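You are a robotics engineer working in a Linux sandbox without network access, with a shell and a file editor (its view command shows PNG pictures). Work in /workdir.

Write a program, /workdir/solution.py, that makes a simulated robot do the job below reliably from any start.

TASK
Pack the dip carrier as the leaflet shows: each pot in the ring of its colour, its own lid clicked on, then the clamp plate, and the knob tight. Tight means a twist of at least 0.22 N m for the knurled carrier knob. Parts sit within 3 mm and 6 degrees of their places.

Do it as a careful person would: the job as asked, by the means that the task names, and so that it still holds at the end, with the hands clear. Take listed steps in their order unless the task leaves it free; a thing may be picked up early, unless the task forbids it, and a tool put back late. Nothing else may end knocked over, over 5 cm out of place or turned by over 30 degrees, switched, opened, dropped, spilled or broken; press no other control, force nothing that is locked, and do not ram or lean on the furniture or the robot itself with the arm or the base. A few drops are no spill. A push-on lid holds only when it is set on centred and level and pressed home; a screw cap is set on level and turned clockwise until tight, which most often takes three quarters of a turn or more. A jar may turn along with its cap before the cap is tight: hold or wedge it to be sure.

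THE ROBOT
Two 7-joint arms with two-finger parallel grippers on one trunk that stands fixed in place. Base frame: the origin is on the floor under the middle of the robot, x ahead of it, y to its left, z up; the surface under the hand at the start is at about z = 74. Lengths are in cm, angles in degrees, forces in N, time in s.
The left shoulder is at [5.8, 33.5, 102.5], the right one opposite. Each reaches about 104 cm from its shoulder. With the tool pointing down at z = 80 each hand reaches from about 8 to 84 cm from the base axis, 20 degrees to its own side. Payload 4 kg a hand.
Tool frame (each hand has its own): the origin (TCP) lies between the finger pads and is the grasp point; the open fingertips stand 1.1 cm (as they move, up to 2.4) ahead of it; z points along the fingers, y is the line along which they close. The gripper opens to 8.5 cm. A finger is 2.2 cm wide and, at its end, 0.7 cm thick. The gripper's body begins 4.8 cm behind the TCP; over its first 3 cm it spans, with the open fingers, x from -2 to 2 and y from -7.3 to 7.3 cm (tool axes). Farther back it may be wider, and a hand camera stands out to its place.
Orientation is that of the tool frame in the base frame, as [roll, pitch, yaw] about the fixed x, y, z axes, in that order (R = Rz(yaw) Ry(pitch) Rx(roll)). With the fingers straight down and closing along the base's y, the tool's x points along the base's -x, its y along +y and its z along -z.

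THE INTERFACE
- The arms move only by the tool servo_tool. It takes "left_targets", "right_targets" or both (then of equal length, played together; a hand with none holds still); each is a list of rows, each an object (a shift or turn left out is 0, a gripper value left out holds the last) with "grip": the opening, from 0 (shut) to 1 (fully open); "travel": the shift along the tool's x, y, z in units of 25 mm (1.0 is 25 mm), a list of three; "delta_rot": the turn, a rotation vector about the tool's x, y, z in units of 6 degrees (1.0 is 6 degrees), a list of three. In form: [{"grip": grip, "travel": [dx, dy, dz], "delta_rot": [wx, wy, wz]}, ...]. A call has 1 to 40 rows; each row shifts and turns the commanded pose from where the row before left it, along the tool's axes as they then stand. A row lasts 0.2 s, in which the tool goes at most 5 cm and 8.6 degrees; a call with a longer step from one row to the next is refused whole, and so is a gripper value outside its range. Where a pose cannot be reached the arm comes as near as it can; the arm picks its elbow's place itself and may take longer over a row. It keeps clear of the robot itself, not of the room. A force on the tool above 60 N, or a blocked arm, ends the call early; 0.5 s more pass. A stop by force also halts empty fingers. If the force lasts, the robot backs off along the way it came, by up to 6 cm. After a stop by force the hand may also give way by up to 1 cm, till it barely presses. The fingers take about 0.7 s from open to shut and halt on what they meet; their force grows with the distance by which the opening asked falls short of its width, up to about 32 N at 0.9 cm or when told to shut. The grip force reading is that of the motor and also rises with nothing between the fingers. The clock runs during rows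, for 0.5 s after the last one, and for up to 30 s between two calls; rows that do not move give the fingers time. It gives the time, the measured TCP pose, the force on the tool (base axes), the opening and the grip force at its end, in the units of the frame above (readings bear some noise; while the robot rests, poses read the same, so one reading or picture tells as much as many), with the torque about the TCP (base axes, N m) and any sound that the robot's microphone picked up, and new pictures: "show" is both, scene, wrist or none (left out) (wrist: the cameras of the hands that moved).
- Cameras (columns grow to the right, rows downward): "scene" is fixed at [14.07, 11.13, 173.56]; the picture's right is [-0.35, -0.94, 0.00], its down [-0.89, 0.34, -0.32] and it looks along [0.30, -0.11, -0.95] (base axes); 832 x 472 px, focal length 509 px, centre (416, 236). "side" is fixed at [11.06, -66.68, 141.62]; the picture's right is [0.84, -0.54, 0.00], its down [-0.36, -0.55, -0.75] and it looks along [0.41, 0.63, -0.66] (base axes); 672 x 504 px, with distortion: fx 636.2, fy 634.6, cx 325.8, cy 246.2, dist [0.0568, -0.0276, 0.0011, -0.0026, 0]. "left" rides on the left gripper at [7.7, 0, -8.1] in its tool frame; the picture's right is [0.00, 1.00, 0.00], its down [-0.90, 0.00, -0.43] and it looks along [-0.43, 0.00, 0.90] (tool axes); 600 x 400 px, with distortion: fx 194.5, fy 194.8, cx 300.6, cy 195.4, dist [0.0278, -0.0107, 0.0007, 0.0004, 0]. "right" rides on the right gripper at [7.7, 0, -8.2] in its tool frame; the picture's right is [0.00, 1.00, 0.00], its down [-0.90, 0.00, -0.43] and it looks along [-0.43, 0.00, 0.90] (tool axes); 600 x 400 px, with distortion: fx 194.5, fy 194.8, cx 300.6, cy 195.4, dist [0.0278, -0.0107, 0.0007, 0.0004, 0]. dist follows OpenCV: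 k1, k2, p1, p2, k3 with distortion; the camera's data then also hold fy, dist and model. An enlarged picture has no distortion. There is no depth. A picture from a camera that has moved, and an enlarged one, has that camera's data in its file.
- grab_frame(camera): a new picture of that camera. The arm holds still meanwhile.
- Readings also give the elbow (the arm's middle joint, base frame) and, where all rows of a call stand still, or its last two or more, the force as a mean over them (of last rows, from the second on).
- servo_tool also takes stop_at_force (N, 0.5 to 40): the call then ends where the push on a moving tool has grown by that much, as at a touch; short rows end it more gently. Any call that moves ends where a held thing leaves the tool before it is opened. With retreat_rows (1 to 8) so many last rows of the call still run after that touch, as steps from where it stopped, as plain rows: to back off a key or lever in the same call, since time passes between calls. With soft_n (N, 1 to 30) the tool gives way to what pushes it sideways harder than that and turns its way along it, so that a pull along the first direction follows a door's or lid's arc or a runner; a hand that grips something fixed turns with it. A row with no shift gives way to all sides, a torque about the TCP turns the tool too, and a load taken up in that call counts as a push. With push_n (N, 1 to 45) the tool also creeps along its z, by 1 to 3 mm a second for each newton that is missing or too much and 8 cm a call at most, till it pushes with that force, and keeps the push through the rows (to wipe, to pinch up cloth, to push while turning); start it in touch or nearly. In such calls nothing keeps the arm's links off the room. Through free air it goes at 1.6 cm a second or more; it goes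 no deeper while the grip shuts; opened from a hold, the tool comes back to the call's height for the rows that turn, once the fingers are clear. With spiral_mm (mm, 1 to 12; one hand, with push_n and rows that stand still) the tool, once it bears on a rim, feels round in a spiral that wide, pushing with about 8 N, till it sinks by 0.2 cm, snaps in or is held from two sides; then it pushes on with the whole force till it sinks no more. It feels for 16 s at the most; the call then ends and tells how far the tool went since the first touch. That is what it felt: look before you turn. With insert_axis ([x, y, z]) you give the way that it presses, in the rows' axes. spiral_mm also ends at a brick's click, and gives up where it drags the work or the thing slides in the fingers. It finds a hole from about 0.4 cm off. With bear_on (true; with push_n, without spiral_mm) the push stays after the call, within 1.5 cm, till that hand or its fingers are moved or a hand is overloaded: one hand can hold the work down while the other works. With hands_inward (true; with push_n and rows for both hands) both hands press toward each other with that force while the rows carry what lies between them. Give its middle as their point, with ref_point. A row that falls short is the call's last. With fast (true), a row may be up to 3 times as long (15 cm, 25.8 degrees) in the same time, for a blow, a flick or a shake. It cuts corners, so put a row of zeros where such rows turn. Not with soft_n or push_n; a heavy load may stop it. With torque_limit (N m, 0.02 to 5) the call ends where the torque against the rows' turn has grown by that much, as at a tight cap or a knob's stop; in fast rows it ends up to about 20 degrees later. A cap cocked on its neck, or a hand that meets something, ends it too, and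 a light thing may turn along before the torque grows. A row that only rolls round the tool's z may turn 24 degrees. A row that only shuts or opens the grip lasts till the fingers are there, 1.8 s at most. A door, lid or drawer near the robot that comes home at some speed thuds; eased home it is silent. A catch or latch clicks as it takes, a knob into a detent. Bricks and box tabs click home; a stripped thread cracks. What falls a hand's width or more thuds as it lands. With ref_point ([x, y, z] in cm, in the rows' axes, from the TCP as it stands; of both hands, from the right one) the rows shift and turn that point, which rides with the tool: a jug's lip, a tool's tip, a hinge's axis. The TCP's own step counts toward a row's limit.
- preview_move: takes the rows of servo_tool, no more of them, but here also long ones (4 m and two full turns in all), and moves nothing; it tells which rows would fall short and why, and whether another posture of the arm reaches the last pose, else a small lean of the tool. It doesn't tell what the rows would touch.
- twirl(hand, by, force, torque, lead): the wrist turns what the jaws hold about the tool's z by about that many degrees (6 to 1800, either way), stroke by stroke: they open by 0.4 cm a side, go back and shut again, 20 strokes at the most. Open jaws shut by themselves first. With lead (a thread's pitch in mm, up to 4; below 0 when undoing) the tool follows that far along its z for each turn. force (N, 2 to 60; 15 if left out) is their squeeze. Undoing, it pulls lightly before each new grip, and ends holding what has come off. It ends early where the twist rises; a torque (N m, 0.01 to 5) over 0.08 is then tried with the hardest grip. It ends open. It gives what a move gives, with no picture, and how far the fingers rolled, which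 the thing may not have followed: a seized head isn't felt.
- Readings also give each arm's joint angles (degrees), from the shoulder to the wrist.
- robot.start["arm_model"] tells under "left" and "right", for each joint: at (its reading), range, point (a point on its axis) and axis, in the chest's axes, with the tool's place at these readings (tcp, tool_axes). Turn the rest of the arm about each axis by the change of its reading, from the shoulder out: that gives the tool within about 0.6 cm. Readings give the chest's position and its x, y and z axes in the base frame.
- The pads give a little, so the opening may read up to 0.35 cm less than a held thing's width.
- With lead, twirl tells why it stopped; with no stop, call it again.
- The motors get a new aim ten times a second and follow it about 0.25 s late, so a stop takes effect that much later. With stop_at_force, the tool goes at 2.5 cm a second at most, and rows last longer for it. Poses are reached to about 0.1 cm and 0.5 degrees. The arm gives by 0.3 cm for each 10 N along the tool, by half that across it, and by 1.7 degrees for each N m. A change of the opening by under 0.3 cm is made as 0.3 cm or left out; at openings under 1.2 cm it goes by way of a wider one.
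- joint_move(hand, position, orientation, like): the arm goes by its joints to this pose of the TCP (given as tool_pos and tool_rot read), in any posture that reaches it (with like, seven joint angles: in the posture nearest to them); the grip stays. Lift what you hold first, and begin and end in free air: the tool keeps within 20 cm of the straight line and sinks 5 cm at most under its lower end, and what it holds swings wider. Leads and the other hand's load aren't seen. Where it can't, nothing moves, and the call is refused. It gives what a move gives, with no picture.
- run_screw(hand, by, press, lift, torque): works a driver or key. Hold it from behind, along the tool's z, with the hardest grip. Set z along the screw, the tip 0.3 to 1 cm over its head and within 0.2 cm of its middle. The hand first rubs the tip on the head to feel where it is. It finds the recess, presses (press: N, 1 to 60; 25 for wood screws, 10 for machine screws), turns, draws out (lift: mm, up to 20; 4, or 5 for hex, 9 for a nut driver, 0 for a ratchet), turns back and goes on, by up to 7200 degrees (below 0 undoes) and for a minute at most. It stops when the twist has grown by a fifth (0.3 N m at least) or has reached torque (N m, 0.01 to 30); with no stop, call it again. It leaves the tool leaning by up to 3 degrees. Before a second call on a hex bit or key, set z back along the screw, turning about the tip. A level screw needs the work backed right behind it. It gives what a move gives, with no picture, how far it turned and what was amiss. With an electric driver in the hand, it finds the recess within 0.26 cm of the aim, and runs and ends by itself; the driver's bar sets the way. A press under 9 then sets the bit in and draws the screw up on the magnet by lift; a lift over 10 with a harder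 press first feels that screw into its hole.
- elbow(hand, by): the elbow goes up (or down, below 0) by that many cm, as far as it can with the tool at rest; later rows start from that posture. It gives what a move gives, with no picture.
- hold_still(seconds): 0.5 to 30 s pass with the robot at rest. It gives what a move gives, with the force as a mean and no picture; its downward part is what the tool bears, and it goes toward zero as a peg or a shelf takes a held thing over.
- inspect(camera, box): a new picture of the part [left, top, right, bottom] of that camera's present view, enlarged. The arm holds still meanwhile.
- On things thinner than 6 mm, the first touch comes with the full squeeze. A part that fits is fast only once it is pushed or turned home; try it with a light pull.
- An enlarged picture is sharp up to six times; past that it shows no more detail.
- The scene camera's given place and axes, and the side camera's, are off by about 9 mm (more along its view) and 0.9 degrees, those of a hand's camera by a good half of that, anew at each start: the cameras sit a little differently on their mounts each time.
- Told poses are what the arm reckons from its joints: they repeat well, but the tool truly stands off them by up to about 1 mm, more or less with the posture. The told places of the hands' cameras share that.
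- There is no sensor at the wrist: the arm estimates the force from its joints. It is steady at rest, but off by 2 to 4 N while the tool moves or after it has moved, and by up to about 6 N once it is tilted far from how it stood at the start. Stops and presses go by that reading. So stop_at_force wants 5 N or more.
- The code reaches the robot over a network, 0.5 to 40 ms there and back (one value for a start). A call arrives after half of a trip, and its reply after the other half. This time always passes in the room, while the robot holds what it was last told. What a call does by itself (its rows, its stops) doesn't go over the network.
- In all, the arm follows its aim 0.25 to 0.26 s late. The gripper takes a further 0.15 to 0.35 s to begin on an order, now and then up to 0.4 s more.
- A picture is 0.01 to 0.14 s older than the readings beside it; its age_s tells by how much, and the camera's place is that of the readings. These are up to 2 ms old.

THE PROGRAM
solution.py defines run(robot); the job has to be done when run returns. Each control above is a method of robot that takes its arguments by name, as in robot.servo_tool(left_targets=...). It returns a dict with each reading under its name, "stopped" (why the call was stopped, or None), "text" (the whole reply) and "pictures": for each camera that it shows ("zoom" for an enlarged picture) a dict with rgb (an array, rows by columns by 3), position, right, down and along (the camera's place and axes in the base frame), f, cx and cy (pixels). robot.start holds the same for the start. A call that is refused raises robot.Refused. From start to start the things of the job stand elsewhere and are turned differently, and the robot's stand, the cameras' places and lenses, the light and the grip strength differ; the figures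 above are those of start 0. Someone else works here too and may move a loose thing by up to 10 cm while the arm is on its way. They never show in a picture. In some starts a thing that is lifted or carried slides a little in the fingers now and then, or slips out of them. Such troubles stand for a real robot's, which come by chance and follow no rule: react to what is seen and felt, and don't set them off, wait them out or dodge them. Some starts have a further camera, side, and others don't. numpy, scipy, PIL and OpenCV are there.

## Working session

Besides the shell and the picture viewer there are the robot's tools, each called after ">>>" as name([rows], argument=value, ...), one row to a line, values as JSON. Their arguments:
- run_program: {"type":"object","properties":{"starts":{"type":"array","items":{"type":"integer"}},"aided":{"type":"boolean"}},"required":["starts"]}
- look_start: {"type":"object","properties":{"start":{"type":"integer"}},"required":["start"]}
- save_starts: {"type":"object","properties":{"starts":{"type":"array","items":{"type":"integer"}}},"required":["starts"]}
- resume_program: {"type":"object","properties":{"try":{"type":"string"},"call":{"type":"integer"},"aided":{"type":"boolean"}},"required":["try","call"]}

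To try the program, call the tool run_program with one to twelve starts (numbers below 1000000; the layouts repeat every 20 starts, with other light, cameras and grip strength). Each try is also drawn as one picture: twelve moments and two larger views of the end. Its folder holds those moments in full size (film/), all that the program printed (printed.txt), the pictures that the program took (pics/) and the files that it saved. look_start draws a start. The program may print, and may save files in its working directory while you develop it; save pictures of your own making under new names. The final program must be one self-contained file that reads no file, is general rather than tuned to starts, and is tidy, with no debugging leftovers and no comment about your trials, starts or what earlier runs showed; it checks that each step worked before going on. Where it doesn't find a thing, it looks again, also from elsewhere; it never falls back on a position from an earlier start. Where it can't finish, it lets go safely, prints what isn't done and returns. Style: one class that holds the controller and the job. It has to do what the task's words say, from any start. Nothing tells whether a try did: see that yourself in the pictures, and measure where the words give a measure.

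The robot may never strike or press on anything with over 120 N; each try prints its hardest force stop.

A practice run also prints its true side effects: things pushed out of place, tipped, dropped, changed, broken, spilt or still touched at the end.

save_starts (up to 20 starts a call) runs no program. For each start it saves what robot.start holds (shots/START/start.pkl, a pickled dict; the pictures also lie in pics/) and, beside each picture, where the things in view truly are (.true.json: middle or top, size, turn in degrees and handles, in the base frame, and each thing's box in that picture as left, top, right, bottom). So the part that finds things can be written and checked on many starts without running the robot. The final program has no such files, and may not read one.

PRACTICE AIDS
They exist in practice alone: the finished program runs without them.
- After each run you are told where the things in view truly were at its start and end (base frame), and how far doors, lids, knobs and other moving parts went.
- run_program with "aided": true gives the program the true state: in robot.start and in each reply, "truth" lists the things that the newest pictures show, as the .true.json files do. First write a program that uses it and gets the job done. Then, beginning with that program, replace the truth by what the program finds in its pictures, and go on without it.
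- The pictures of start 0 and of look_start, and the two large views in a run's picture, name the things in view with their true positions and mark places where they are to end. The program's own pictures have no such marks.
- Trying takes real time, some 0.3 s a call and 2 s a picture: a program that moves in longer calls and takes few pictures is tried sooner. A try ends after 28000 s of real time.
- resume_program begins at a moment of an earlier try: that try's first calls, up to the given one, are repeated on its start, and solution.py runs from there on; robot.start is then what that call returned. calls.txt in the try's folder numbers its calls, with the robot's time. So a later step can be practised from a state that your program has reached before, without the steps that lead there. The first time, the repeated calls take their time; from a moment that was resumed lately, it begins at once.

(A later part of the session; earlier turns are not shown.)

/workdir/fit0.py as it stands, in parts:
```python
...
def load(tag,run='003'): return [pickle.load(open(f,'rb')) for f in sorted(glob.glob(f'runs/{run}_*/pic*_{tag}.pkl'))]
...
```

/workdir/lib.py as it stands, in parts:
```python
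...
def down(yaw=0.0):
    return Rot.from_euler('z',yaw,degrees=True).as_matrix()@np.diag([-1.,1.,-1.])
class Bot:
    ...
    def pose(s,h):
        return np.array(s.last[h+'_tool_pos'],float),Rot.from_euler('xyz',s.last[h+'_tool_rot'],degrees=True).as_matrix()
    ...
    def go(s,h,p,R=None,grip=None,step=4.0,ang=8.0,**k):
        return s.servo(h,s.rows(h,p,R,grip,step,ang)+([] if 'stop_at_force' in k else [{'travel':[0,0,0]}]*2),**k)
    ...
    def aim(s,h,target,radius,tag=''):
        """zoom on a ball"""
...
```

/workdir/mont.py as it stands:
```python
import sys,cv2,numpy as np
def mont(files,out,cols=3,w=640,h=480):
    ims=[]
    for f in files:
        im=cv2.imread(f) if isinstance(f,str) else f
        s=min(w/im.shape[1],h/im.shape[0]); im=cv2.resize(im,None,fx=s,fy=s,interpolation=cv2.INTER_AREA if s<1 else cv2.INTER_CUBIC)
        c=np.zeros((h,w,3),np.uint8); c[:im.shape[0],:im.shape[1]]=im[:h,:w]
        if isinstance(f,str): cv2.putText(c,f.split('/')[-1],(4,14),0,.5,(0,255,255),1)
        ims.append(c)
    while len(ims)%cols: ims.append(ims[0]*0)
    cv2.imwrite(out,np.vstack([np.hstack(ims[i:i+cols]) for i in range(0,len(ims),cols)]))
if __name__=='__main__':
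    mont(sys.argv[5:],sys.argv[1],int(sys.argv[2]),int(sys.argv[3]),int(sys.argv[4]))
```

```bash
cd /workdir; R=$(ls -d runs/* | tail -1); sed -E 's/stop stopped[^{]*/STOP/; s/.size.*yaw/yaw/; s/stop None//; s/the force on the tool changed.*//' $R/printed.txt | grep -vE "^(left_|right_|chest)" | head -90| cut -c1-220; python3 - <<EOF
import pickle,glob,cv2,sys
from mont import mont
fs=sorted(glob.glob('$R/pic0*.pkl'))
ims=[pickle.load(open(f,'rb'))['rgb'][...,::-1].copy() for f in fs]
mont(ims,'v/a.png',4,480,320)
EOF
```

```text
== plate
right t 335.9 [42.07, -36.02, 97.01] [179.9, -0.2, -179.9] F [0.3, -0.9, 1.0] M [0.21, 0.13, 0.01] w 0.0 25.8  {}
  TRUTH {'name': 'clamp plate', 'centre': [56.6, -18.5, 75.6], yaw': 90.0, 'tilt': 0, 'foot_top_z': [74.8, 76.5]}
right t 338.4 [56.65, -18.52, 87.97] [-179.9, 0.4, -180.0] F [0.5, -0.8, -0.6] M [0.04, 0.23, 0.11] w 4.72 0.1  {}
right t 339.9 [56.57, -18.47, 79.74] [-179.9, 0.1, -180.0] F [-0.2, -1.5, 1.0] M [0.1, -0.11, 0.0] w 4.72 0.1  {}
right t 341.1 [56.58, -18.52, 77.75] [180.0, -0.4, 180.0] F [0.2, -1.9, 0.8] M [0.31, 0.1, -0.04] w 4.72 0.1  {}
right t 342.7 [56.59, -18.53, 77.78] [180.0, -0.4, 180.0] F [0.0, -1.9, 0.9] M [0.35, 0.08, -0.01] w 2.6 31.9  {}
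right t 345.1 [56.54, -18.55, 88.0] [179.8, 0.2, -179.9] F [1.0, -0.6, -0.9] M [0.15, 0.28, 0.03] w 2.6 32.0  {}
right t 347.3 [43.47, 0.94, 87.9] [179.8, 0.2, -179.9] F [-0.5, -1.7, -0.6] M [0.17, 0.09, 0.08] w 2.6 32.0  {}
right t 348.4 [43.5, 0.95, 86.59] [-179.7, 0.0, -179.9] F [0.3, -1.3, -0.5] M [0.3, 0.12, -0.02] w 2.6 31.5  {}
right t 349.6 [43.36, 0.91, 86.65] [-179.7, 0.0, -179.9] F [0.8, -1.3, -0.6] M [0.13, 0.17, 0.04] w 2.6 31.9  {}
right t 350.7 [43.52, 0.92, 86.58] [179.7, -0.3, 179.6] F [0.8, -0.3, -0.1] M [0.03, 0.17, -0.02] w 2.6 31.9  {}
right t 351.9 [43.46, 0.94, 86.61] [179.8, 0.2, -179.9] F [0.7, -0.3, -0.7] M [0.1, 0.23, -0.01] w 2.6 31.7  {}
right t 355.8 [43.43, 0.95, 84.63] [179.9, 0.1, -179.9] F [1.2, -1.1, -0.6] M [0.13, 0.41, -0.01] w 2.6 32.5 STOP{'stopped in row 16 (right hand)': "
post top at 85.80244013492587
right t 363.8 [43.28, 0.86, 83.29] [179.5, 1.3, 179.3] F [0.5, -1.6, 0.7] M [0.16, 0.19, -0.1] w 2.55 31.3 STOP{'the right tool went since the first touch': [-0.18, -0.06, -0.04], 'stopped in row 3 (right hand)': 'it san
1, 102.47]
stopped in row 3 (right hand): it sank and bears again, or is held from two sides; the commanded pose is now the measured one
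right t 365.0 [43.28, 0.86, 83.29] [179.5, 1.3, 179.3] F [0.5, -1.7, 1.0] M [0.2, 0.19, -0.07] w 4.33 0.0  {}
right t 366.3 [43.39, 0.9, 90.02] [-180.0, 0.2, 179.8] F [1.5, 0.0, -0.5] M [0.05, 0.19, -0.11] w 4.33 0.0  {}
== knob
right t 369.1 [33.7, -31.47, 88.0] [180.0, -0.2, 180.0] F [-0.1, -1.0, 1.2] M [0.19, 0.25, 0.06] w 5.12 0.1  {}
  TRUTH {'name': 'clamp plate', 'centre': [43.3, 0.9, 80.8], yaw': 96.0, 'tilt': 1, 'foot_top_z': [79.9, 81.8]}
right t 370.8 [33.59, -31.44, 80.0] [180.0, -0.2, 180.0] F [1.0, -0.5, 0.1] M [-0.07, 0.19, -0.02] w 5.12 0.1  {}
right t 371.9 [33.67, -31.59, 77.9] [-179.8, 0.2, -180.0] F [1.0, -1.4, 0.3] M [0.17, 0.18, 0.01] w 5.12 0.1  {}
right t 373.0 [33.59, -31.5, 77.95] [179.8, 0.1, -179.9] F [0.8, -1.6, 0.5] M [0.27, 0.32, 0.05] w 5.12 0.0  {}
right t 374.7 [33.59, -31.5, 77.95] [179.8, 0.1, -179.9] F [0.8, -1.6, 0.5] M [0.26, 0.32, 0.05] w 3.35 32.3  {}
right t 376.2 [33.63, -31.5, 87.96] [180.0, 0.0, -179.9] F [0.9, 0.0, 0.2] M [0.01, 0.31, -0.03] w 3.35 32.1  {}
right t 379.0 [43.43, 0.91, 87.92] [180.0, 0.0, -179.9] F [0.5, -0.6, -0.3] M [0.11, 0.23, 0.07] w 3.35 31.7  {}
right t 380.1 [43.43, 0.92, 86.91] [180.0, 0.0, -179.9] F [0.4, -0.5, 0.1] M [0.09, 0.08, 0.06] w 3.35 31.8  {}
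right t 383.3 [43.38, 0.95, 85.52] [180.0, 0.0, -179.9] F [0.6, -0.6, 1.0] M [0.12, 0.18, -0.01] w 3.35 31.8 STOP{'stopped in row 13 (right hand)': "
post top at 86.03063203801288
right t 406.4 [43.31, 0.92, 85.34] [179.9, 0.2, -0.2] F [0.1, 0.1, 0.1] M [-0.08, 0.27, 0.1] w 5.08 0.1  {'fingers rolled': 360.0, 'strokes': 3}
t position: [-0.01, 0.01, 102.47]
fingers rolled: 360.0
strokes: 3
  TRUTH {'name': 'knurled carrier knob', 'centre': [43.4, 0.9, 83.5], yaw': 53.0, 'tilt': 0, 'foot_top_z': [82.2, 84.7]}
right t 440.5 [43.42, 0.93, 85.29] [179.5, 0.4, -0.1] F [0.8, -1.0, 0.7] M [0.14, 0.11, 0.0] w 5.08 0.0  {'fingers rolled': 360.0, 'strokes': 4}
t position: [-0.01, 0.01, 102.47]
fingers rolled: 360.0
strokes: 4
  TRUTH {'name': 'knurled carrier knob', 'centre': [43.4, 0.9, 83.3], yaw': 53.0, 'tilt': 0, 'foot_top_z': [82.1, 84.6]}
right t 474.6 [43.41, 0.94, 85.18] [179.4, 0.2, -0.1] F [-0.3, -1.4, 0.5] M [0.13, 0.1, 0.2] w 5.08 0.0  {'fingers rolled': 360.0, 'strokes': 4}
t position: [-0.01, 0.01, 102.47]
fingers rolled: 360.0
strokes: 4
  TRUTH {'name': 'knurled carrier knob', 'centre': [43.4, 0.9, 83.2], yaw': 52.0, 'tilt': 0, 'foot_top_z': [82.0, 84.5]}
right t 509.4 [43.4, 0.97, 85.16] [178.4, 0.1, -0.3] F [0.3, -1.3, 0.2] M [0.15, 0.26, 0.12] w 5.05 0.1  {'fingers rolled': 360.0, 'strokes': 4}
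t position: [-0.01, 0.01, 102.47]
fingers rolled: 360.0
strokes: 4
  TRUTH {'name': 'knurled carrier knob', 'centre': [43.4, 0.9, 83.1], yaw': 50.0, 'tilt': 0, 'foot_top_z': [81.8, 84.3]}
right t 543.5 [43.47, 1.07, 85.05] [177.6, 0.0, -0.5] F [0.2, -1.8, 0.5] M [0.34, 0.19, 0.04] w 5.05 0.1  {'fingers rolled': 360.0, 'strokes': 4}
t position: [-0.01, 0.01, 102.47]
fingers rolled: 360.0
strokes: 4
  TRUTH {'name': 'knurled carrier knob', 'centre': [43.4, 0.9, 83.0], yaw': 46.0, 'tilt': 0, 'foot_top_z': [81.7, 84.2]}
right t 562.3 [43.41, 0.99, 85.02] [177.4, -0.9, -19.1] F [1.3, -0.8, 0.8] M [-0.06, 0.25, -0.08] w 3.35 31.2 stop it has come off its thread and is still held {'heard': 'pop', 'fingers rolled': 199.0, 'strokes': 3}
0.0, 1.0, 0.0], [0.0, 0.0, 1.0]]
heard: pop
fingers rolled: 199.0
strokes: 3
stopped: it has come off its thread and is still held
  TRUTH {'name': 'knurled carrier knob', 'centre': [43.4, 0.9, 82.9], yaw': -154.0, 'tilt': 0, 'foot_top_z': [81.6, 84.1]}
right t 564.5 [43.39, 0.99, 92.02] [177.2, -0.7, -19.0] F [0.4, -0.8, -19.5] M [0.22, 0.18, 0.05] w 3.33 31.7  {}
right t 570.5 [42.03, -35.97, 96.89] [179.8, 0.1, -179.9] F [1.8, -1.2, -19.7] M [0.24, 0.35, -0.06] w 3.27 32.1  {}
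  TRUTH {'name': 'knurled carrier knob', 'centre': [42.1, -36.0, 94.3], yaw': 45.0, 'tilt': 1, 'foot_top_z': [93.1, 95.6]}
```

View /workdir/v/a.png

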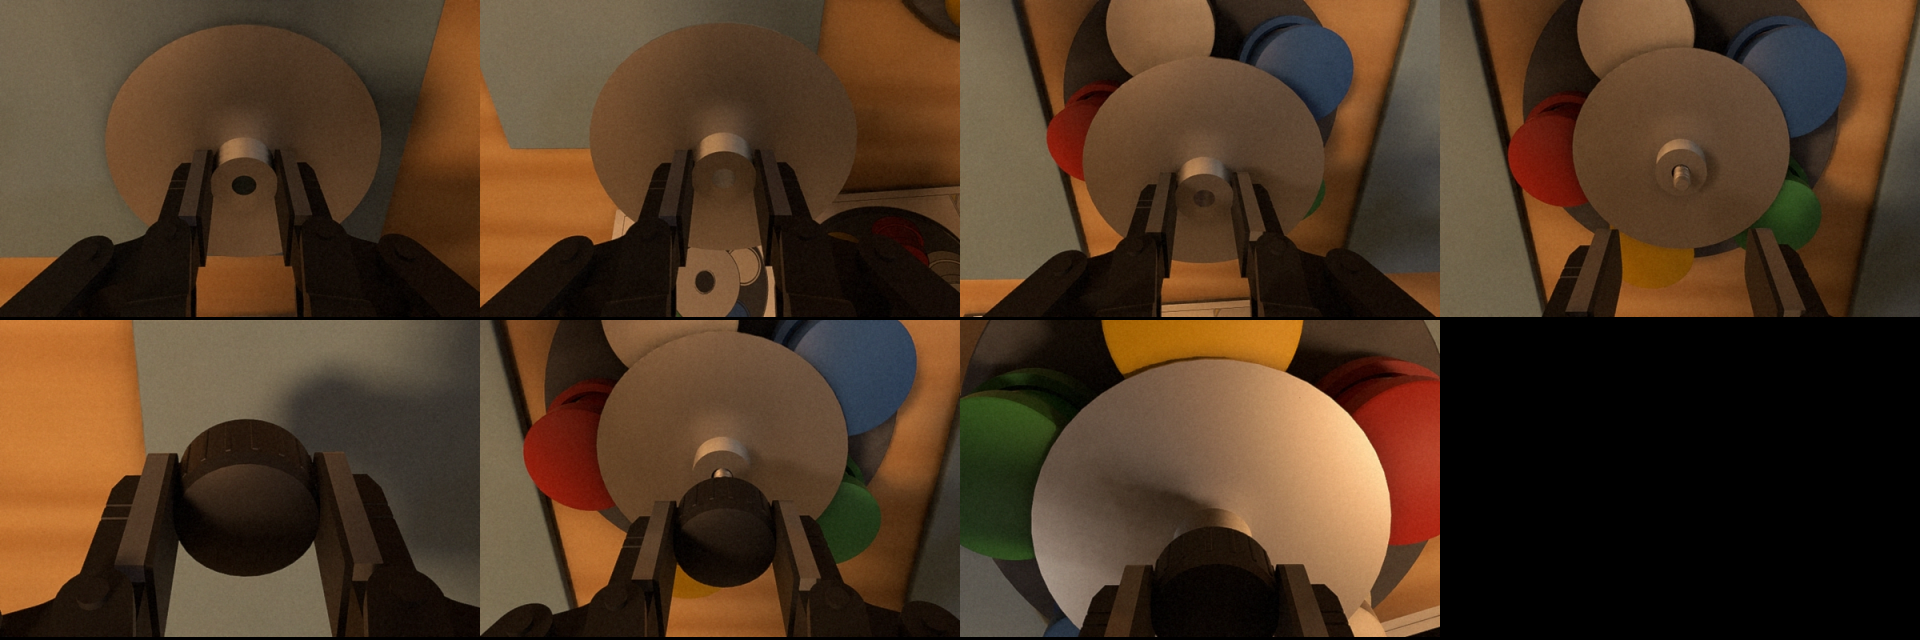

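```bash
cd /workdir; python3 - <<'EOF'
import pickle,numpy as np
for s,bx,pts in [(14,52.8,[(624,0),(355,472)]),(17,47.8,[(832,205),(325,472)]),(11,52.8,[(584,0),(748,472)]),(2,52.8,[(663,0),(523,472)])]:
    p=pickle.load(open(f'shots/{s}/start.pkl','rb'))['pictures']['scene']
    for u,v in pts:
        d=p['along']+p['right']*(u-p['cx'])/p['f']+p['down']*(v-p['cy'])/p['f']
        print(s,[round((p['position']+d*(z-p['position'][2])/d[2])[0]-bx,1) for z in (100,110,120,130,140,150,160)])
EOF
cat > t6.py <<'EOF'
def run(robot):
    b=Bot(robot); b.rep=lambda h:None
    T={t['name']:t for t in robot.start['truth']}
    pickle.dump(T,open('truth.pkl','wb'))
    C=np.array(T['slate dip carrier']['centre']); C[2]=76
    park=dict(left=[38,40,100],right=[38,-40,100])
    def shot(h,box,tag):
        pic=dict(robot.inspect(camera=h,box=box)['pictures']['zoom']); pic.update(tool=b.pose(h),hand=h,tag=tag,width=b.last[h+'_gripper_width'])
        b.n+=1; pickle.dump(pic,open(f'pic{b.n:03d}_{tag}.pkl','wb'))
    b.go('left',park['left'],down(0))
    for h,sg in (('right',-1),('left',1)):
        b.go(h,[44,sg*10,100],down(0)); shot(h,[60,0,540,320],'first')
        for yaw,off,z in [(15,1.5,88.5),(-45,-3,96),(-120,1.5,88.5),(-60,2,89)]:
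            R=down(yaw); b.go(h,np.array([C[0],C[1],z])-R[:,0]*off,R); b.aim(h,C,11.5,'carrier')
        print(h,b.last[h+'_joint angles'],b.last[h+'_elbow'],b.pose(h)[0])
        for dx,dy in [(3,18),(-10,18),(-10,34),(3,34)]:
            b.go(h,[C[0]+dx,C[1]+sg*dy,96],down(0)); shot(h,[90,0,510,280],'survey')
        names=[n for n in T if n.split()[-1] in('pot','lid','plate','knob') and (T[n]['centre'][1]-C[1])*sg>0]
        names.sort(key=lambda n:(-(T[n]['tilt']>2),-(n.split()[-1]=='knob'),np.random.rand()))
        for n in names[:4 if h=='right' else 2]:
            c=np.array(T[n]['centre']); top=T[n]['foot_top_z'][1]; R=down(np.random.uniform(-100,10))
            b.go(h,[c[0],c[1],top+12],R,grip=.85); b.aim(h,c,8,'A_'+n.replace(' ','_'))
            b.go(h,[c[0],c[1],max(top+3.3,82)],R); b.aim(h,c,7 if 'plate' in n else 4.5,'B_'+n.replace(' ','_'))
            b.go(h,[c[0],c[1],88],R)
        b.go(h,park[h],down(0),grip=1)
        print(h,b.last[h+'_joint angles'],b.last[h+'_elbow'],b.pose(h)[0])
EOF
cat lib.py t6.py > solution.py
```

```text
14 [np.float64(13.4), np.float64(13.6), np.float64(13.7), np.float64(13.9), np.float64(14.0), np.float64(14.2), np.float64(14.3)]
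14 [np.float64(12.7), np.float64(13.0), np.float64(13.2), np.float64(13.5), np.float64(13.7), np.float64(13.9), np.float64(14.2)]
17 [np.float64(21.9), np.float64(20.4), np.float64(18.9), np.float64(17.4), np.float64(15.9), np.float64(14.3), np.float64(12.8)]
17 [np.float64(20.2), np.float64(18.9), np.float64(17.6), np.float64(16.3), np.float64(15.0), np.float64(13.7), np.float64(12.4)]
11 [np.float64(42.2), np.float64(36.6), np.float64(30.9), np.float64(25.2), np.float64(19.5), np.float64(13.9), np.float64(8.2)]
11 [np.float64(42.5), np.float64(36.8), np.float64(31.1), np.float64(25.4), np.float64(19.7), np.float64(14.0), np.float64(8.3)]
2 [np.float64(20.1), np.float64(19.0), np.float64(17.9), np.float64(16.7), np.float64(15.6), np.float64(14.4), np.float64(13.3)]
2 [np.float64(31.1), np.float64(29.0), np.float64(26.9), np.float64(24.8), np.float64(22.6), np.float64(20.5), np.float64(18.4)]
```

>>> run_program(starts=[1,7,9,14,17,13], aided=true)

```text
start 1: the program ran to its end; ended at 75 s after 69 calls; force stops 0; side effects: none; picture: runs/007_start1/film.png
truly, at the start (base frame, cm): slate dip carrier middle [52.6, 1.1, 78.5], turned -91.0 degrees; red dip pot middle [37.0, -14.6, 76.6], turned -132.0 degrees; yellow dip pot middle [52.9, 19.0, 76.8], turned 86.0 degrees; green dip pot middle [41.8, 19.0, 76.8], turned 90.0 degrees; blue dip pot middle [60.8, -36.2, 76.8], turned 48.0 degrees; white dip pot middle [43.4, 28.2, 76.8], turned -46.0 degrees; clamp plate middle [61.6, -18.5, 75.6], turned 90.0 degrees; red dip lid middle [59.8, 19.0, 75.3], turned 90.0 degrees; yellow dip lid middle [50.0, -17.0, 75.3], turned 90.0 degrees; green dip lid middle [59.7, 31.7, 75.3], turned 8.0 degrees; blue dip lid middle [50.8, 28.0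, 75.3], turned 90.0 degrees; white dip lid middle [39.1, -28.6, 75.3], turned 168.0 degrees; knurled carrier knob middle [47.3, -34.7, 76.0], turned 67.0 degrees; dip pot board middle [52.8, 26.0, 74.4], turned -90.0 degrees; dip lid board middle [52.8, -24.0, 74.4], turned -90.0 degrees; dip carrier leaflet middle [84.4, 2.1, 87.3], turned -79.0 degrees
truly, at the end (base frame, cm): slate dip carrier middle [52.6, 1.1, 78.5], turned -91.0 degrees; red dip pot middle [37.0, -14.6, 76.6], turned -132.0 degrees; yellow dip pot middle [52.9, 19.0, 76.8], turned 86.0 degrees; green dip pot middle [41.8, 19.0, 76.8], turned 90.0 degrees; blue dip pot middle [60.8, -36.2, 76.8], turned 48.0 degrees; white dip pot middle [43.4, 28.2, 76.8], turned -46.0 degrees; clamp plate middle [61.6, -18.5, 75.6], turned 90.0 degrees; red dip lid middle [59.8, 19.0, 75.3], turned 90.0 degrees; yellow dip lid middle [50.0, -17.0, 75.3], turned 90.0 degrees; green dip lid middle [59.7, 31.7, 75.3], turned 8.0 degrees; blue dip lid middle [50.8, 28.0, 75.3], turned 90.0 degrees; white dip lid middle [39.1, -28.6, 75.3], turned 168.0 degrees; knurled carrier knob middle [47.3, -34.7, 76.0], turned 67.0 degrees; dip pot board middle [52.8, 26.0, 74.4], turned -90.0 degrees; dip lid board middle [52.8, -24.0, 74.4], turned -90.0 degrees
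right [20.7, 46.5, -27.1, 70.5, 21.0, 67.5, 71.6] [34.59, -22.93, 131.61] [53.65 -0.62 88.94]
right [-68.2, 16.0, -67.9, 107.8, 15.8, 66.8, 174.8] [9.19, -43.61, 143.1] [ 38.03 -40.06  99.97]
left [7.1, 76.2, -97.1, 67.5, 79.8, 101.7, 163.5] [46.6, 29.2, 113.09] [53.58 -0.62 89.12]
left [-64.1, 57.0, -113.0, 107.3, 51.2, 98.8, 127.1] [20.01, 65.1, 125.89] [ 38.13  40.01 100.15]

start 7: the program ran to its end; ended at 75 s after 69 calls; force stops 0; side effects: none; picture: runs/007_start7/film.png
truly, at the start (base frame, cm): slate dip carrier middle [52.8, 1.0, 78.5], turned -90.0 degrees; red dip pot middle [40.0, -13.6, 76.8], turned -104.0 degrees; yellow dip pot middle [48.1, 16.2, 76.8], turned -177.0 degrees; green dip pot middle [40.9, 17.9, 76.8], turned 168.0 degrees; blue dip pot middle [58.0, -37.6, 76.6], turned -101.0 degrees; white dip pot middle [41.8, 28.0, 76.8], turned 90.0 degrees; clamp plate middle [61.6, -18.5, 75.6], turned 90.0 degrees; red dip lid middle [62.3, 16.8, 75.3], turned 67.0 degrees; yellow dip lid middle [50.0, -17.0, 75.3], turned 90.0 degrees; green dip lid middle [62.4, 25.7, 75.3], turned 52.0 degrees; blue dip lid middle [48.9, 27.7, 75.3], turned 165.0 degrees; white dip lid middle [45.4, -35.2, 75.3], turned 41.0 degrees; knurled carrier knob middle [60.8, -28.5, 76.0], turned 140.0 degrees; dip lid board middle [52.8, -24.0, 74.4], turned -90.0 degrees; dip pot board middle [52.8, 26.0, 74.4], turned -90.0 degrees; dip carrier leaflet middle [82.1, 3.1, 87.3], turned -94.0 degrees
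truly, at the end (base frame, cm): slate dip carrier middle [52.8, 1.0, 78.5], turned -90.0 degrees; red dip pot middle [40.0, -13.6, 76.8], turned -104.0 degrees; yellow dip pot middle [48.1, 16.2, 76.8], turned -177.0 degrees; green dip pot middle [40.9, 17.9, 76.8], turned 168.0 degrees; blue dip pot middle [58.0, -37.6, 76.6], turned -101.0 degrees; white dip pot middle [41.8, 28.0, 76.8], turned 90.0 degrees; clamp plate middle [61.6, -18.5, 75.6], turned 90.0 degrees; red dip lid middle [62.3, 16.8, 75.3], turned 67.0 degrees; yellow dip lid middle [50.0, -17.0, 75.3], turned 90.0 degrees; green dip lid middle [62.4, 25.7, 75.3], turned 52.0 degrees; blue dip lid middle [48.9, 27.7, 75.3], turned 165.0 degrees; white dip lid middle [45.4, -35.2, 75.3], turned 41.0 degrees; knurled carrier knob middle [60.8, -28.5, 76.0], turned 140.0 degrees; dip pot board middle [52.8, 26.0, 74.4], turned -90.0 degrees; dip lid board middle [52.8, -24.0, 74.4], turned -90.0 degrees
right [22.3, 45.9, -23.4, 70.4, 18.1, 67.1, 73.7] [34.01, -22.1, 131.91] [53.76 -0.71 88.94]
right [-73.8, 30.5, -88.9, 107.6, 31.6, 74.4, 155.6] [10.7, -53.31, 139.1] [ 38.07 -40.11  99.97]
left [8.0, 79.4, -102.8, 67.0, 85.1, 105.7, 163.2] [46.98, 28.59, 110.78] [53.83 -0.74 89.06]
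left [-63.3, 59.1, -114.9, 107.9, 52.3, 100.7, 124.8] [20.79, 65.58, 124.61] [ 37.98  40.05 100.  ]

start 9: the program ran to its end; ended at 77 s after 69 calls; force stops 0; side effects: none; picture: runs/007_start9/film.png
truly, at the start (base frame, cm): slate dip carrier middle [47.1, -4.0, 78.5], turned 1.0 degrees; red dip pot middle [28.1, -21.9, 76.8], turned -63.0 degrees; yellow dip pot middle [34.4, 18.5, 76.8], turned 76.0 degrees; green dip pot middle [32.0, 10.8, 76.8], turned -83.0 degrees; blue dip pot middle [48.4, -34.6, 76.8], turned -62.0 degrees; white dip pot middle [31.7, 26.3, 76.8], turned -170.0 degrees; clamp plate middle [51.6, -23.8, 75.6], turned 88.0 degrees; red dip lid middle [50.0, 14.8, 75.3], turned 93.0 degrees; yellow dip lid middle [40.1, -21.9, 75.3], turned 88.0 degrees; green dip lid middle [49.7, 23.8, 75.3], turned 93.0 degrees; blue dip lid middle [41.0, 26.4, 75.3], turned -71.0 degrees; white dip lid middle [25.9, -31.4, 75.0], turned 165.0 degrees; knurled carrier knob middle [42.1, -42.6, 75.5], turned -170.0 degrees; dip lid board middle [42.7, -29.0, 74.4], turned -92.0 degrees; dip pot board middle [42.7, 21.5, 74.4], turned -87.0 degrees; dip carrier leaflet middle [73.9, -2.5, 87.3], turned -81.0 degrees
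truly, at the end (base frame, cm): slate dip carrier middle [47.1, -4.0, 78.5], turned 1.0 degrees; red dip pot middle [28.1, -21.9, 76.8], turned -63.0 degrees; yellow dip pot middle [34.4, 18.5, 76.8], turned 76.0 degrees; green dip pot middle [32.0, 10.8, 76.8], turned -83.0 degrees; blue dip pot middle [48.4, -34.6, 76.8], turned -62.0 degrees; white dip pot middle [31.7, 26.3, 76.8], turned -170.0 degrees; clamp plate middle [51.6, -23.8, 75.6], turned 88.0 degrees; red dip lid middle [50.0, 14.8, 75.3], turned 93.0 degrees; yellow dip lid middle [40.1, -21.9, 75.3], turned 88.0 degrees; green dip lid middle [49.7, 23.8, 75.3], turned 93.0 degrees; blue dip lid middle [41.0, 26.4, 75.3], turned -71.0 degrees; white dip lid middle [25.9, -31.4, 75.0], turned 165.0 degrees; knurled carrier knob middle [42.1, -42.6, 75.5], turned -170.0 degrees; dip lid board middle [42.7, -29.0, 74.4], turned -92.0 degrees; dip pot board middle [42.7, 21.5, 74.4], turned -87.0 degrees; tea towel middle [71.7, 46.9, 76.2], its own corners [[73.0, 60.5, 74.1], [65.9, 46.3, 74.1], [79.4, 35.5, 74.1], [73.9, 43.9, 79.4]], 19% lying open
right [12.4, 39.4, -34.1, 87.8, 24.3, 60.3, 67.1] [31.91, -27.91, 135.2] [48.13 -5.78 88.92]
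right [-72.0, 40.3, -98.9, 107.9, 40.3, 82.0, 143.4] [13.11, -58.79, 134.99] [ 37.95 -39.97 100.05]
left [13.1, 75.5, -96.2, 70.7, 78.4, 100.4, 154.6] [45.81, 25.03, 113.68] [48.05 -5.79 89.06]
left [-63.7, 58.1, -113.9, 107.9, 51.9, 99.6, 125.8] [20.38, 65.41, 125.2] [38.05 40.06 99.95]

start 14: the program ran to its end; ended at 76 s after 69 calls; force stops 0; side effects: none; picture: runs/007_start14/film.png
truly, at the start (base frame, cm): slate dip carrier middle [54.2, 5.6, 78.5], turned -89.0 degrees; red dip pot middle [69.0, -24.3, 76.5], turned 163.0 degrees; yellow dip pot middle [50.7, 24.4, 76.8], turned 128.0 degrees; green dip pot middle [43.7, 23.1, 76.8], turned 88.0 degrees; blue dip pot middle [51.8, -28.1, 76.8], turned -14.0 degrees; white dip pot middle [41.2, 30.0, 76.8], turned 159.0 degrees; clamp plate middle [61.6, -13.5, 75.6], turned 90.0 degrees; red dip lid middle [59.1, 23.7, 75.3], turned 90.0 degrees; yellow dip lid middle [50.0, -12.0, 75.3], turned 90.0 degrees; green dip lid middle [59.2, 32.7, 75.3], turned 90.0 degrees; blue dip lid middle [50.2, 32.8, 75.3], turned 90.0 degrees; white dip lid middle [43.3, -29.0, 75.3], turned -105.0 degrees; knurled carrier knob middle [64.0, -32.7, 75.5], turned 16.0 degrees; dip pot board middle [52.2, 30.8, 74.4], turned -90.0 degrees; dip lid board middle [52.8, -19.0, 74.4], turned -90.0 degrees; dip carrier leaflet middle [83.8, 9.4, 87.3], turned -80.0 degrees
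truly, at the end (base frame, cm): slate dip carrier middle [54.2, 5.6, 78.5], turned -89.0 degrees; red dip pot middle [69.0, -24.3, 76.5], turned 163.0 degrees; yellow dip pot middle [50.7, 24.4, 76.8], turned 128.0 degrees; green dip pot middle [43.7, 23.1, 76.8], turned 88.0 degrees; blue dip pot middle [51.8, -28.1, 76.8], turned -14.0 degrees; white dip pot middle [41.2, 30.0, 76.8], turned 159.0 degrees; clamp plate middle [61.6, -13.5, 75.6], turned 90.0 degrees; red dip lid middle [59.1, 23.7, 75.3], turned 90.0 degrees; yellow dip lid middle [50.0, -12.0, 75.3], turned 90.0 degrees; green dip lid middle [59.2, 32.7, 75.3], turned 90.0 degrees; blue dip lid middle [50.2, 32.8, 75.3], turned 90.0 degrees; white dip lid middle [43.3, -29.0, 75.3], turned -105.0 degrees; knurled carrier knob middle [64.0, -32.7, 75.5], turned 16.0 degrees; dip pot board middle [52.2, 30.8, 74.4], turned -90.0 degrees; dip lid board middle [52.8, -19.0, 74.4], turned -90.0 degrees
right [26.3, 51.2, -24.3, 59.6, 19.7, 72.6, 71.9] [35.5, -19.11, 129.09] [55.2   3.85 89.05]
right [-66.5, 15.2, -65.6, 107.6, 14.8, 67.0, 175.3] [9.29, -43.0, 143.2] [ 37.94 -39.98 100.  ]
left [1.8, 78.9, -102.4, 70.8, 83.7, 105.2, 165.3] [47.19, 32.99, 111.17] [55.22  3.9  89.04]
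left [-64.7, 56.6, -112.7, 107.9, 51.2, 97.9, 127.1] [19.59, 65.09, 126.08] [38.05 40.03 99.99]

start 17: the program ran to its end; ended at 77 s after 69 calls; force stops 0; side effects: none; picture: runs/007_start17/film.png
truly, at the start (base frame, cm): slate dip carrier middle [47.8, -4.0, 78.5], turned -90.0 degrees; red dip pot middle [31.7, -23.4, 76.5], turned -27.0 degrees; yellow dip pot middle [44.4, 14.1, 76.8], turned -125.0 degrees; green dip pot middle [36.2, 13.9, 76.8], turned 89.0 degrees; blue dip pot middle [48.5, -34.8, 76.8], turned 36.0 degrees; white dip pot middle [36.3, 22.9, 76.8], turned 89.0 degrees; clamp plate middle [56.8, -24.5, 75.6], turned 88.0 degrees; red dip lid middle [54.2, 13.6, 75.3], turned 89.0 degrees; yellow dip lid middle [45.2, -22.6, 75.3], turned 88.0 degrees; green dip lid middle [54.3, 22.6, 75.3], turned 89.0 degrees; blue dip lid middle [46.4, 24.3, 75.3], turned 58.0 degrees; white dip lid middle [52.2, -42.6, 75.3], turned -5.0 degrees; knurled carrier knob middle [38.6, -39.5, 76.0], turned -73.0 degrees; dip pot board middle [47.3, 20.7, 74.4], turned -91.0 degrees; dip lid board middle [47.8, -29.7, 74.4], turned -92.0 degrees
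truly, at the end (base frame, cm): slate dip carrier middle [47.8, -4.0, 78.5], turned -90.0 degrees; red dip pot middle [31.7, -23.4, 76.5], turned -27.0 degrees; yellow dip pot middle [44.4, 14.1, 76.8], turned -125.0 degrees; green dip pot middle [36.2, 13.9, 76.8], turned 89.0 degrees; blue dip pot middle [48.5, -34.8, 76.8], turned 36.0 degrees; white dip pot middle [36.3, 22.9, 76.8], turned 89.0 degrees; clamp plate middle [56.8, -24.5, 75.6], turned 88.0 degrees; red dip lid middle [54.2, 13.6, 75.3], turned 89.0 degrees; yellow dip lid middle [45.2, -22.6, 75.3], turned 88.0 degrees; green dip lid middle [54.3, 22.6, 75.3], turned 89.0 degrees; blue dip lid middle [46.4, 24.3, 75.3], turned 58.0 degrees; white dip lid middle [52.2, -42.6, 75.3], turned -5.0 degrees; knurled carrier knob middle [38.6, -39.5, 76.0], turned -73.0 degrees; dip lid board middle [47.8, -29.7, 74.4], turned -92.0 degrees; dip pot board middle [47.3, 20.7, 74.4], turned -91.0 degrees
right [12.5, 39.8, -33.9, 86.8, 24.4, 60.7, 67.9] [32.22, -27.89, 135.0] [48.8  -5.78 88.97]
right [-72.7, 21.1, -78.0, 107.9, 22.0, 68.9, 167.0] [9.28, -47.2, 142.01] [ 37.95 -40.02  99.95]
left [13.5, 77.6, -99.7, 69.2, 81.6, 103.2, 155.4] [46.1, 24.7, 112.2] [48.82 -5.75 89.06]
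left [-64.4, 56.7, -113.0, 107.9, 51.2, 98.3, 126.3] [19.82, 65.0, 126.1] [ 37.99  39.96 100.04]

start 13: the program ran to its end; ended at 76 s after 69 calls; force stops 0; side effects: none; picture: runs/007_start13/film.png
truly, at the start (base frame, cm): slate dip carrier middle [43.0, 1.4, 78.5], turned -90.0 degrees; red dip pot middle [28.5, -17.0, 76.8], turned 15.0 degrees; yellow dip pot middle [40.5, 21.6, 76.8], turned 176.0 degrees; green dip pot middle [31.8, 19.0, 76.8], turned 90.0 degrees; blue dip pot middle [53.6, -37.5, 76.6], turned -158.0 degrees; white dip pot middle [31.0, 30.8, 76.8], turned 24.0 degrees; clamp plate middle [51.6, -18.5, 75.6], turned 90.0 degrees; red dip lid middle [49.1, 17.9, 75.3], turned 180.0 degrees; yellow dip lid middle [40.8, -16.0, 75.3], turned -163.0 degrees; green dip lid middle [52.1, 31.0, 75.3], turned -14.0 degrees; blue dip lid middle [40.0, 29.9, 75.3], turned 114.0 degrees; white dip lid middle [30.1, -35.5, 75.3], turned 34.0 degrees; knurled carrier knob middle [43.2, -34.8, 76.0], turned -15.0 degrees; dip pot board middle [42.8, 26.0, 74.4], turned -90.0 degrees; dip lid board middle [42.8, -24.0, 74.4], turned -90.0 degrees; dip carrier leaflet middle [74.6, -0.6, 87.3], turned -81.0 degrees
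truly, at the end (base frame, cm): slate dip carrier middle [43.0, 1.4, 78.5], turned -90.0 degrees; red dip pot middle [28.5, -17.0, 76.8], turned 15.0 degrees; yellow dip pot middle [40.5, 21.6, 76.8], turned 176.0 degrees; green dip pot middle [31.8, 19.0, 76.8], turned 90.0 degrees; blue dip pot middle [53.6, -37.5, 76.6], turned -158.0 degrees; white dip pot middle [31.0, 30.8, 76.8], turned 24.0 degrees; clamp plate middle [51.6, -18.5, 75.6], turned 90.0 degrees; red dip lid middle [49.1, 17.9, 75.3], turned 180.0 degrees; yellow dip lid middle [40.8, -16.0, 75.3], turned -163.0 degrees; green dip lid middle [52.1, 31.0, 75.3], turned -14.0 degrees; blue dip lid middle [40.0, 29.9, 75.3], turned 114.0 degrees; white dip lid middle [30.1, -35.5, 75.3], turned 34.0 degrees; knurled carrier knob middle [43.2, -34.8, 76.0], turned -15.0 degrees; dip pot board middle [42.8, 26.0, 74.4], turned -90.0 degrees; dip lid board middle [42.8, -24.0, 74.4], turned -90.0 degrees; tea towel middle [71.7, 51.9, 76.2], its own corners [[73.0, 65.5, 74.1], [65.9, 51.3, 74.1], [79.4, 40.5, 74.1], [74.0, 48.9, 79.4]], 19% lying open
right [25.4, 37.1, -25.0, 88.3, 17.6, 58.3, 64.6] [29.0, -22.82, 136.22] [44.01 -0.34 88.99]
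right [-73.4, 31.0, -89.7, 107.4, 32.3, 75.3, 154.2] [10.92, -53.59, 138.91] [ 37.99 -40.04 100.09]
left [5.4, 75.5, -100.0, 86.4, 76.0, 100.5, 145.5] [46.49, 30.5, 113.6] [44.   -0.28 89.03]
left [-63.8, 58.6, -114.7, 108.2, 52.1, 100.0, 125.0] [20.41, 65.6, 124.9] [37.92 40.01 99.98]
```

```bash
cd /workdir; ls runs; cat runs/00[789]*/printed.txt
```

```text
002_start0
003_start0
004_start0
005_start0
006_start0
007_start1
007_start13
007_start14
007_start17
007_start7
007_start9
right [20.7, 46.5, -27.1, 70.5, 21.0, 67.5, 71.6] [34.59, -22.93, 131.61] [53.65 -0.62 88.94]
right [-68.2, 16.0, -67.9, 107.8, 15.8, 66.8, 174.8] [9.19, -43.61, 143.1] [ 38.03 -40.06  99.97]
left [7.1, 76.2, -97.1, 67.5, 79.8, 101.7, 163.5] [46.6, 29.2, 113.09] [53.58 -0.62 89.12]
left [-64.1, 57.0, -113.0, 107.3, 51.2, 98.8, 127.1] [20.01, 65.1, 125.89] [ 38.13  40.01 100.15]
right [25.4, 37.1, -25.0, 88.3, 17.6, 58.3, 64.6] [29.0, -22.82, 136.22] [44.01 -0.34 88.99]
right [-73.4, 31.0, -89.7, 107.4, 32.3, 75.3, 154.2] [10.92, -53.59, 138.91] [ 37.99 -40.04 100.09]
left [5.4, 75.5, -100.0, 86.4, 76.0, 100.5, 145.5] [46.49, 30.5, 113.6] [44.   -0.28 89.03]
left [-63.8, 58.6, -114.7, 108.2, 52.1, 100.0, 125.0] [20.41, 65.6, 124.9] [37.92 40.01 99.98]
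right [26.3, 51.2, -24.3, 59.6, 19.7, 72.6, 71.9] [35.5, -19.11, 129.09] [55.2   3.85 89.05]
right [-66.5, 15.2, -65.6, 107.6, 14.8, 67.0, 175.3] [9.29, -43.0, 143.2] [ 37.94 -39.98 100.  ]
left [1.8, 78.9, -102.4, 70.8, 83.7, 105.2, 165.3] [47.19, 32.99, 111.17] [55.22  3.9  89.04]
left [-64.7, 56.6, -112.7, 107.9, 51.2, 97.9, 127.1] [19.59, 65.09, 126.08] [38.05 40.03 99.99]
right [12.5, 39.8, -33.9, 86.8, 24.4, 60.7, 67.9] [32.22, -27.89, 135.0] [48.8  -5.78 88.97]
right [-72.7, 21.1, -78.0, 107.9, 22.0, 68.9, 167.0] [9.28, -47.2, 142.01] [ 37.95 -40.02  99.95]
left [13.5, 77.6, -99.7, 69.2, 81.6, 103.2, 155.4] [46.1, 24.7, 112.2] [48.82 -5.75 89.06]
left [-64.4, 56.7, -113.0, 107.9, 51.2, 98.3, 126.3] [19.82, 65.0, 126.1] [ 37.99  39.96 100.04]
right [22.3, 45.9, -23.4, 70.4, 18.1, 67.1, 73.7] [34.01, -22.1, 131.91] [53.76 -0.71 88.94]
right [-73.8, 30.5, -88.9, 107.6, 31.6, 74.4, 155.6] [10.7, -53.31, 139.1] [ 38.07 -40.11  99.97]
left [8.0, 79.4, -102.8, 67.0, 85.1, 105.7, 163.2] [46.98, 28.59, 110.78] [53.83 -0.74 89.06]
left [-63.3, 59.1, -114.9, 107.9, 52.3, 100.7, 124.8] [20.79, 65.58, 124.61] [ 37.98  40.05 100.  ]
right [12.4, 39.4, -34.1, 87.8, 24.3, 60.3, 67.1] [31.91, -27.91, 135.2] [48.13 -5.78 88.92]
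right [-72.0, 40.3, -98.9, 107.9, 40.3, 82.0, 143.4] [13.11, -58.79, 134.99] [ 37.95 -39.97 100.05]
left [13.1, 75.5, -96.2, 70.7, 78.4, 100.4, 154.6] [45.81, 25.03, 113.68] [48.05 -5.79 89.06]
left [-63.7, 58.1, -113.9, 107.9, 51.9, 99.6, 125.8] [20.38, 65.41, 125.2] [38.05 40.06 99.95]
```

```bash
cd /workdir; python3 - <<'EOF'
import pickle,glob,cv2,sys
from mont import mont
L=lambda f:pickle.load(open(f,'rb'))['rgb'][...,::-1].copy()
ims=[]
for d in sorted(glob.glob('runs/007_*')):
    fs=sorted(glob.glob(d+'/pic*_survey.pkl')); ims+=[L(sorted(glob.glob(d+'/pic*_first.pkl'))[0])]+[L(fs[i]) for i in (0,2,5)]
mont(ims,'v/a.png',4,480,320)
ims=[]
for d in sorted(glob.glob('runs/007_*')):
    fs=sorted(glob.glob(d+'/pic*_B_*.pkl')); ims+=[L(f) for f in fs]
mont(ims,'v/b.png',6,330,220)
EOF
```

```text
(no output)
```

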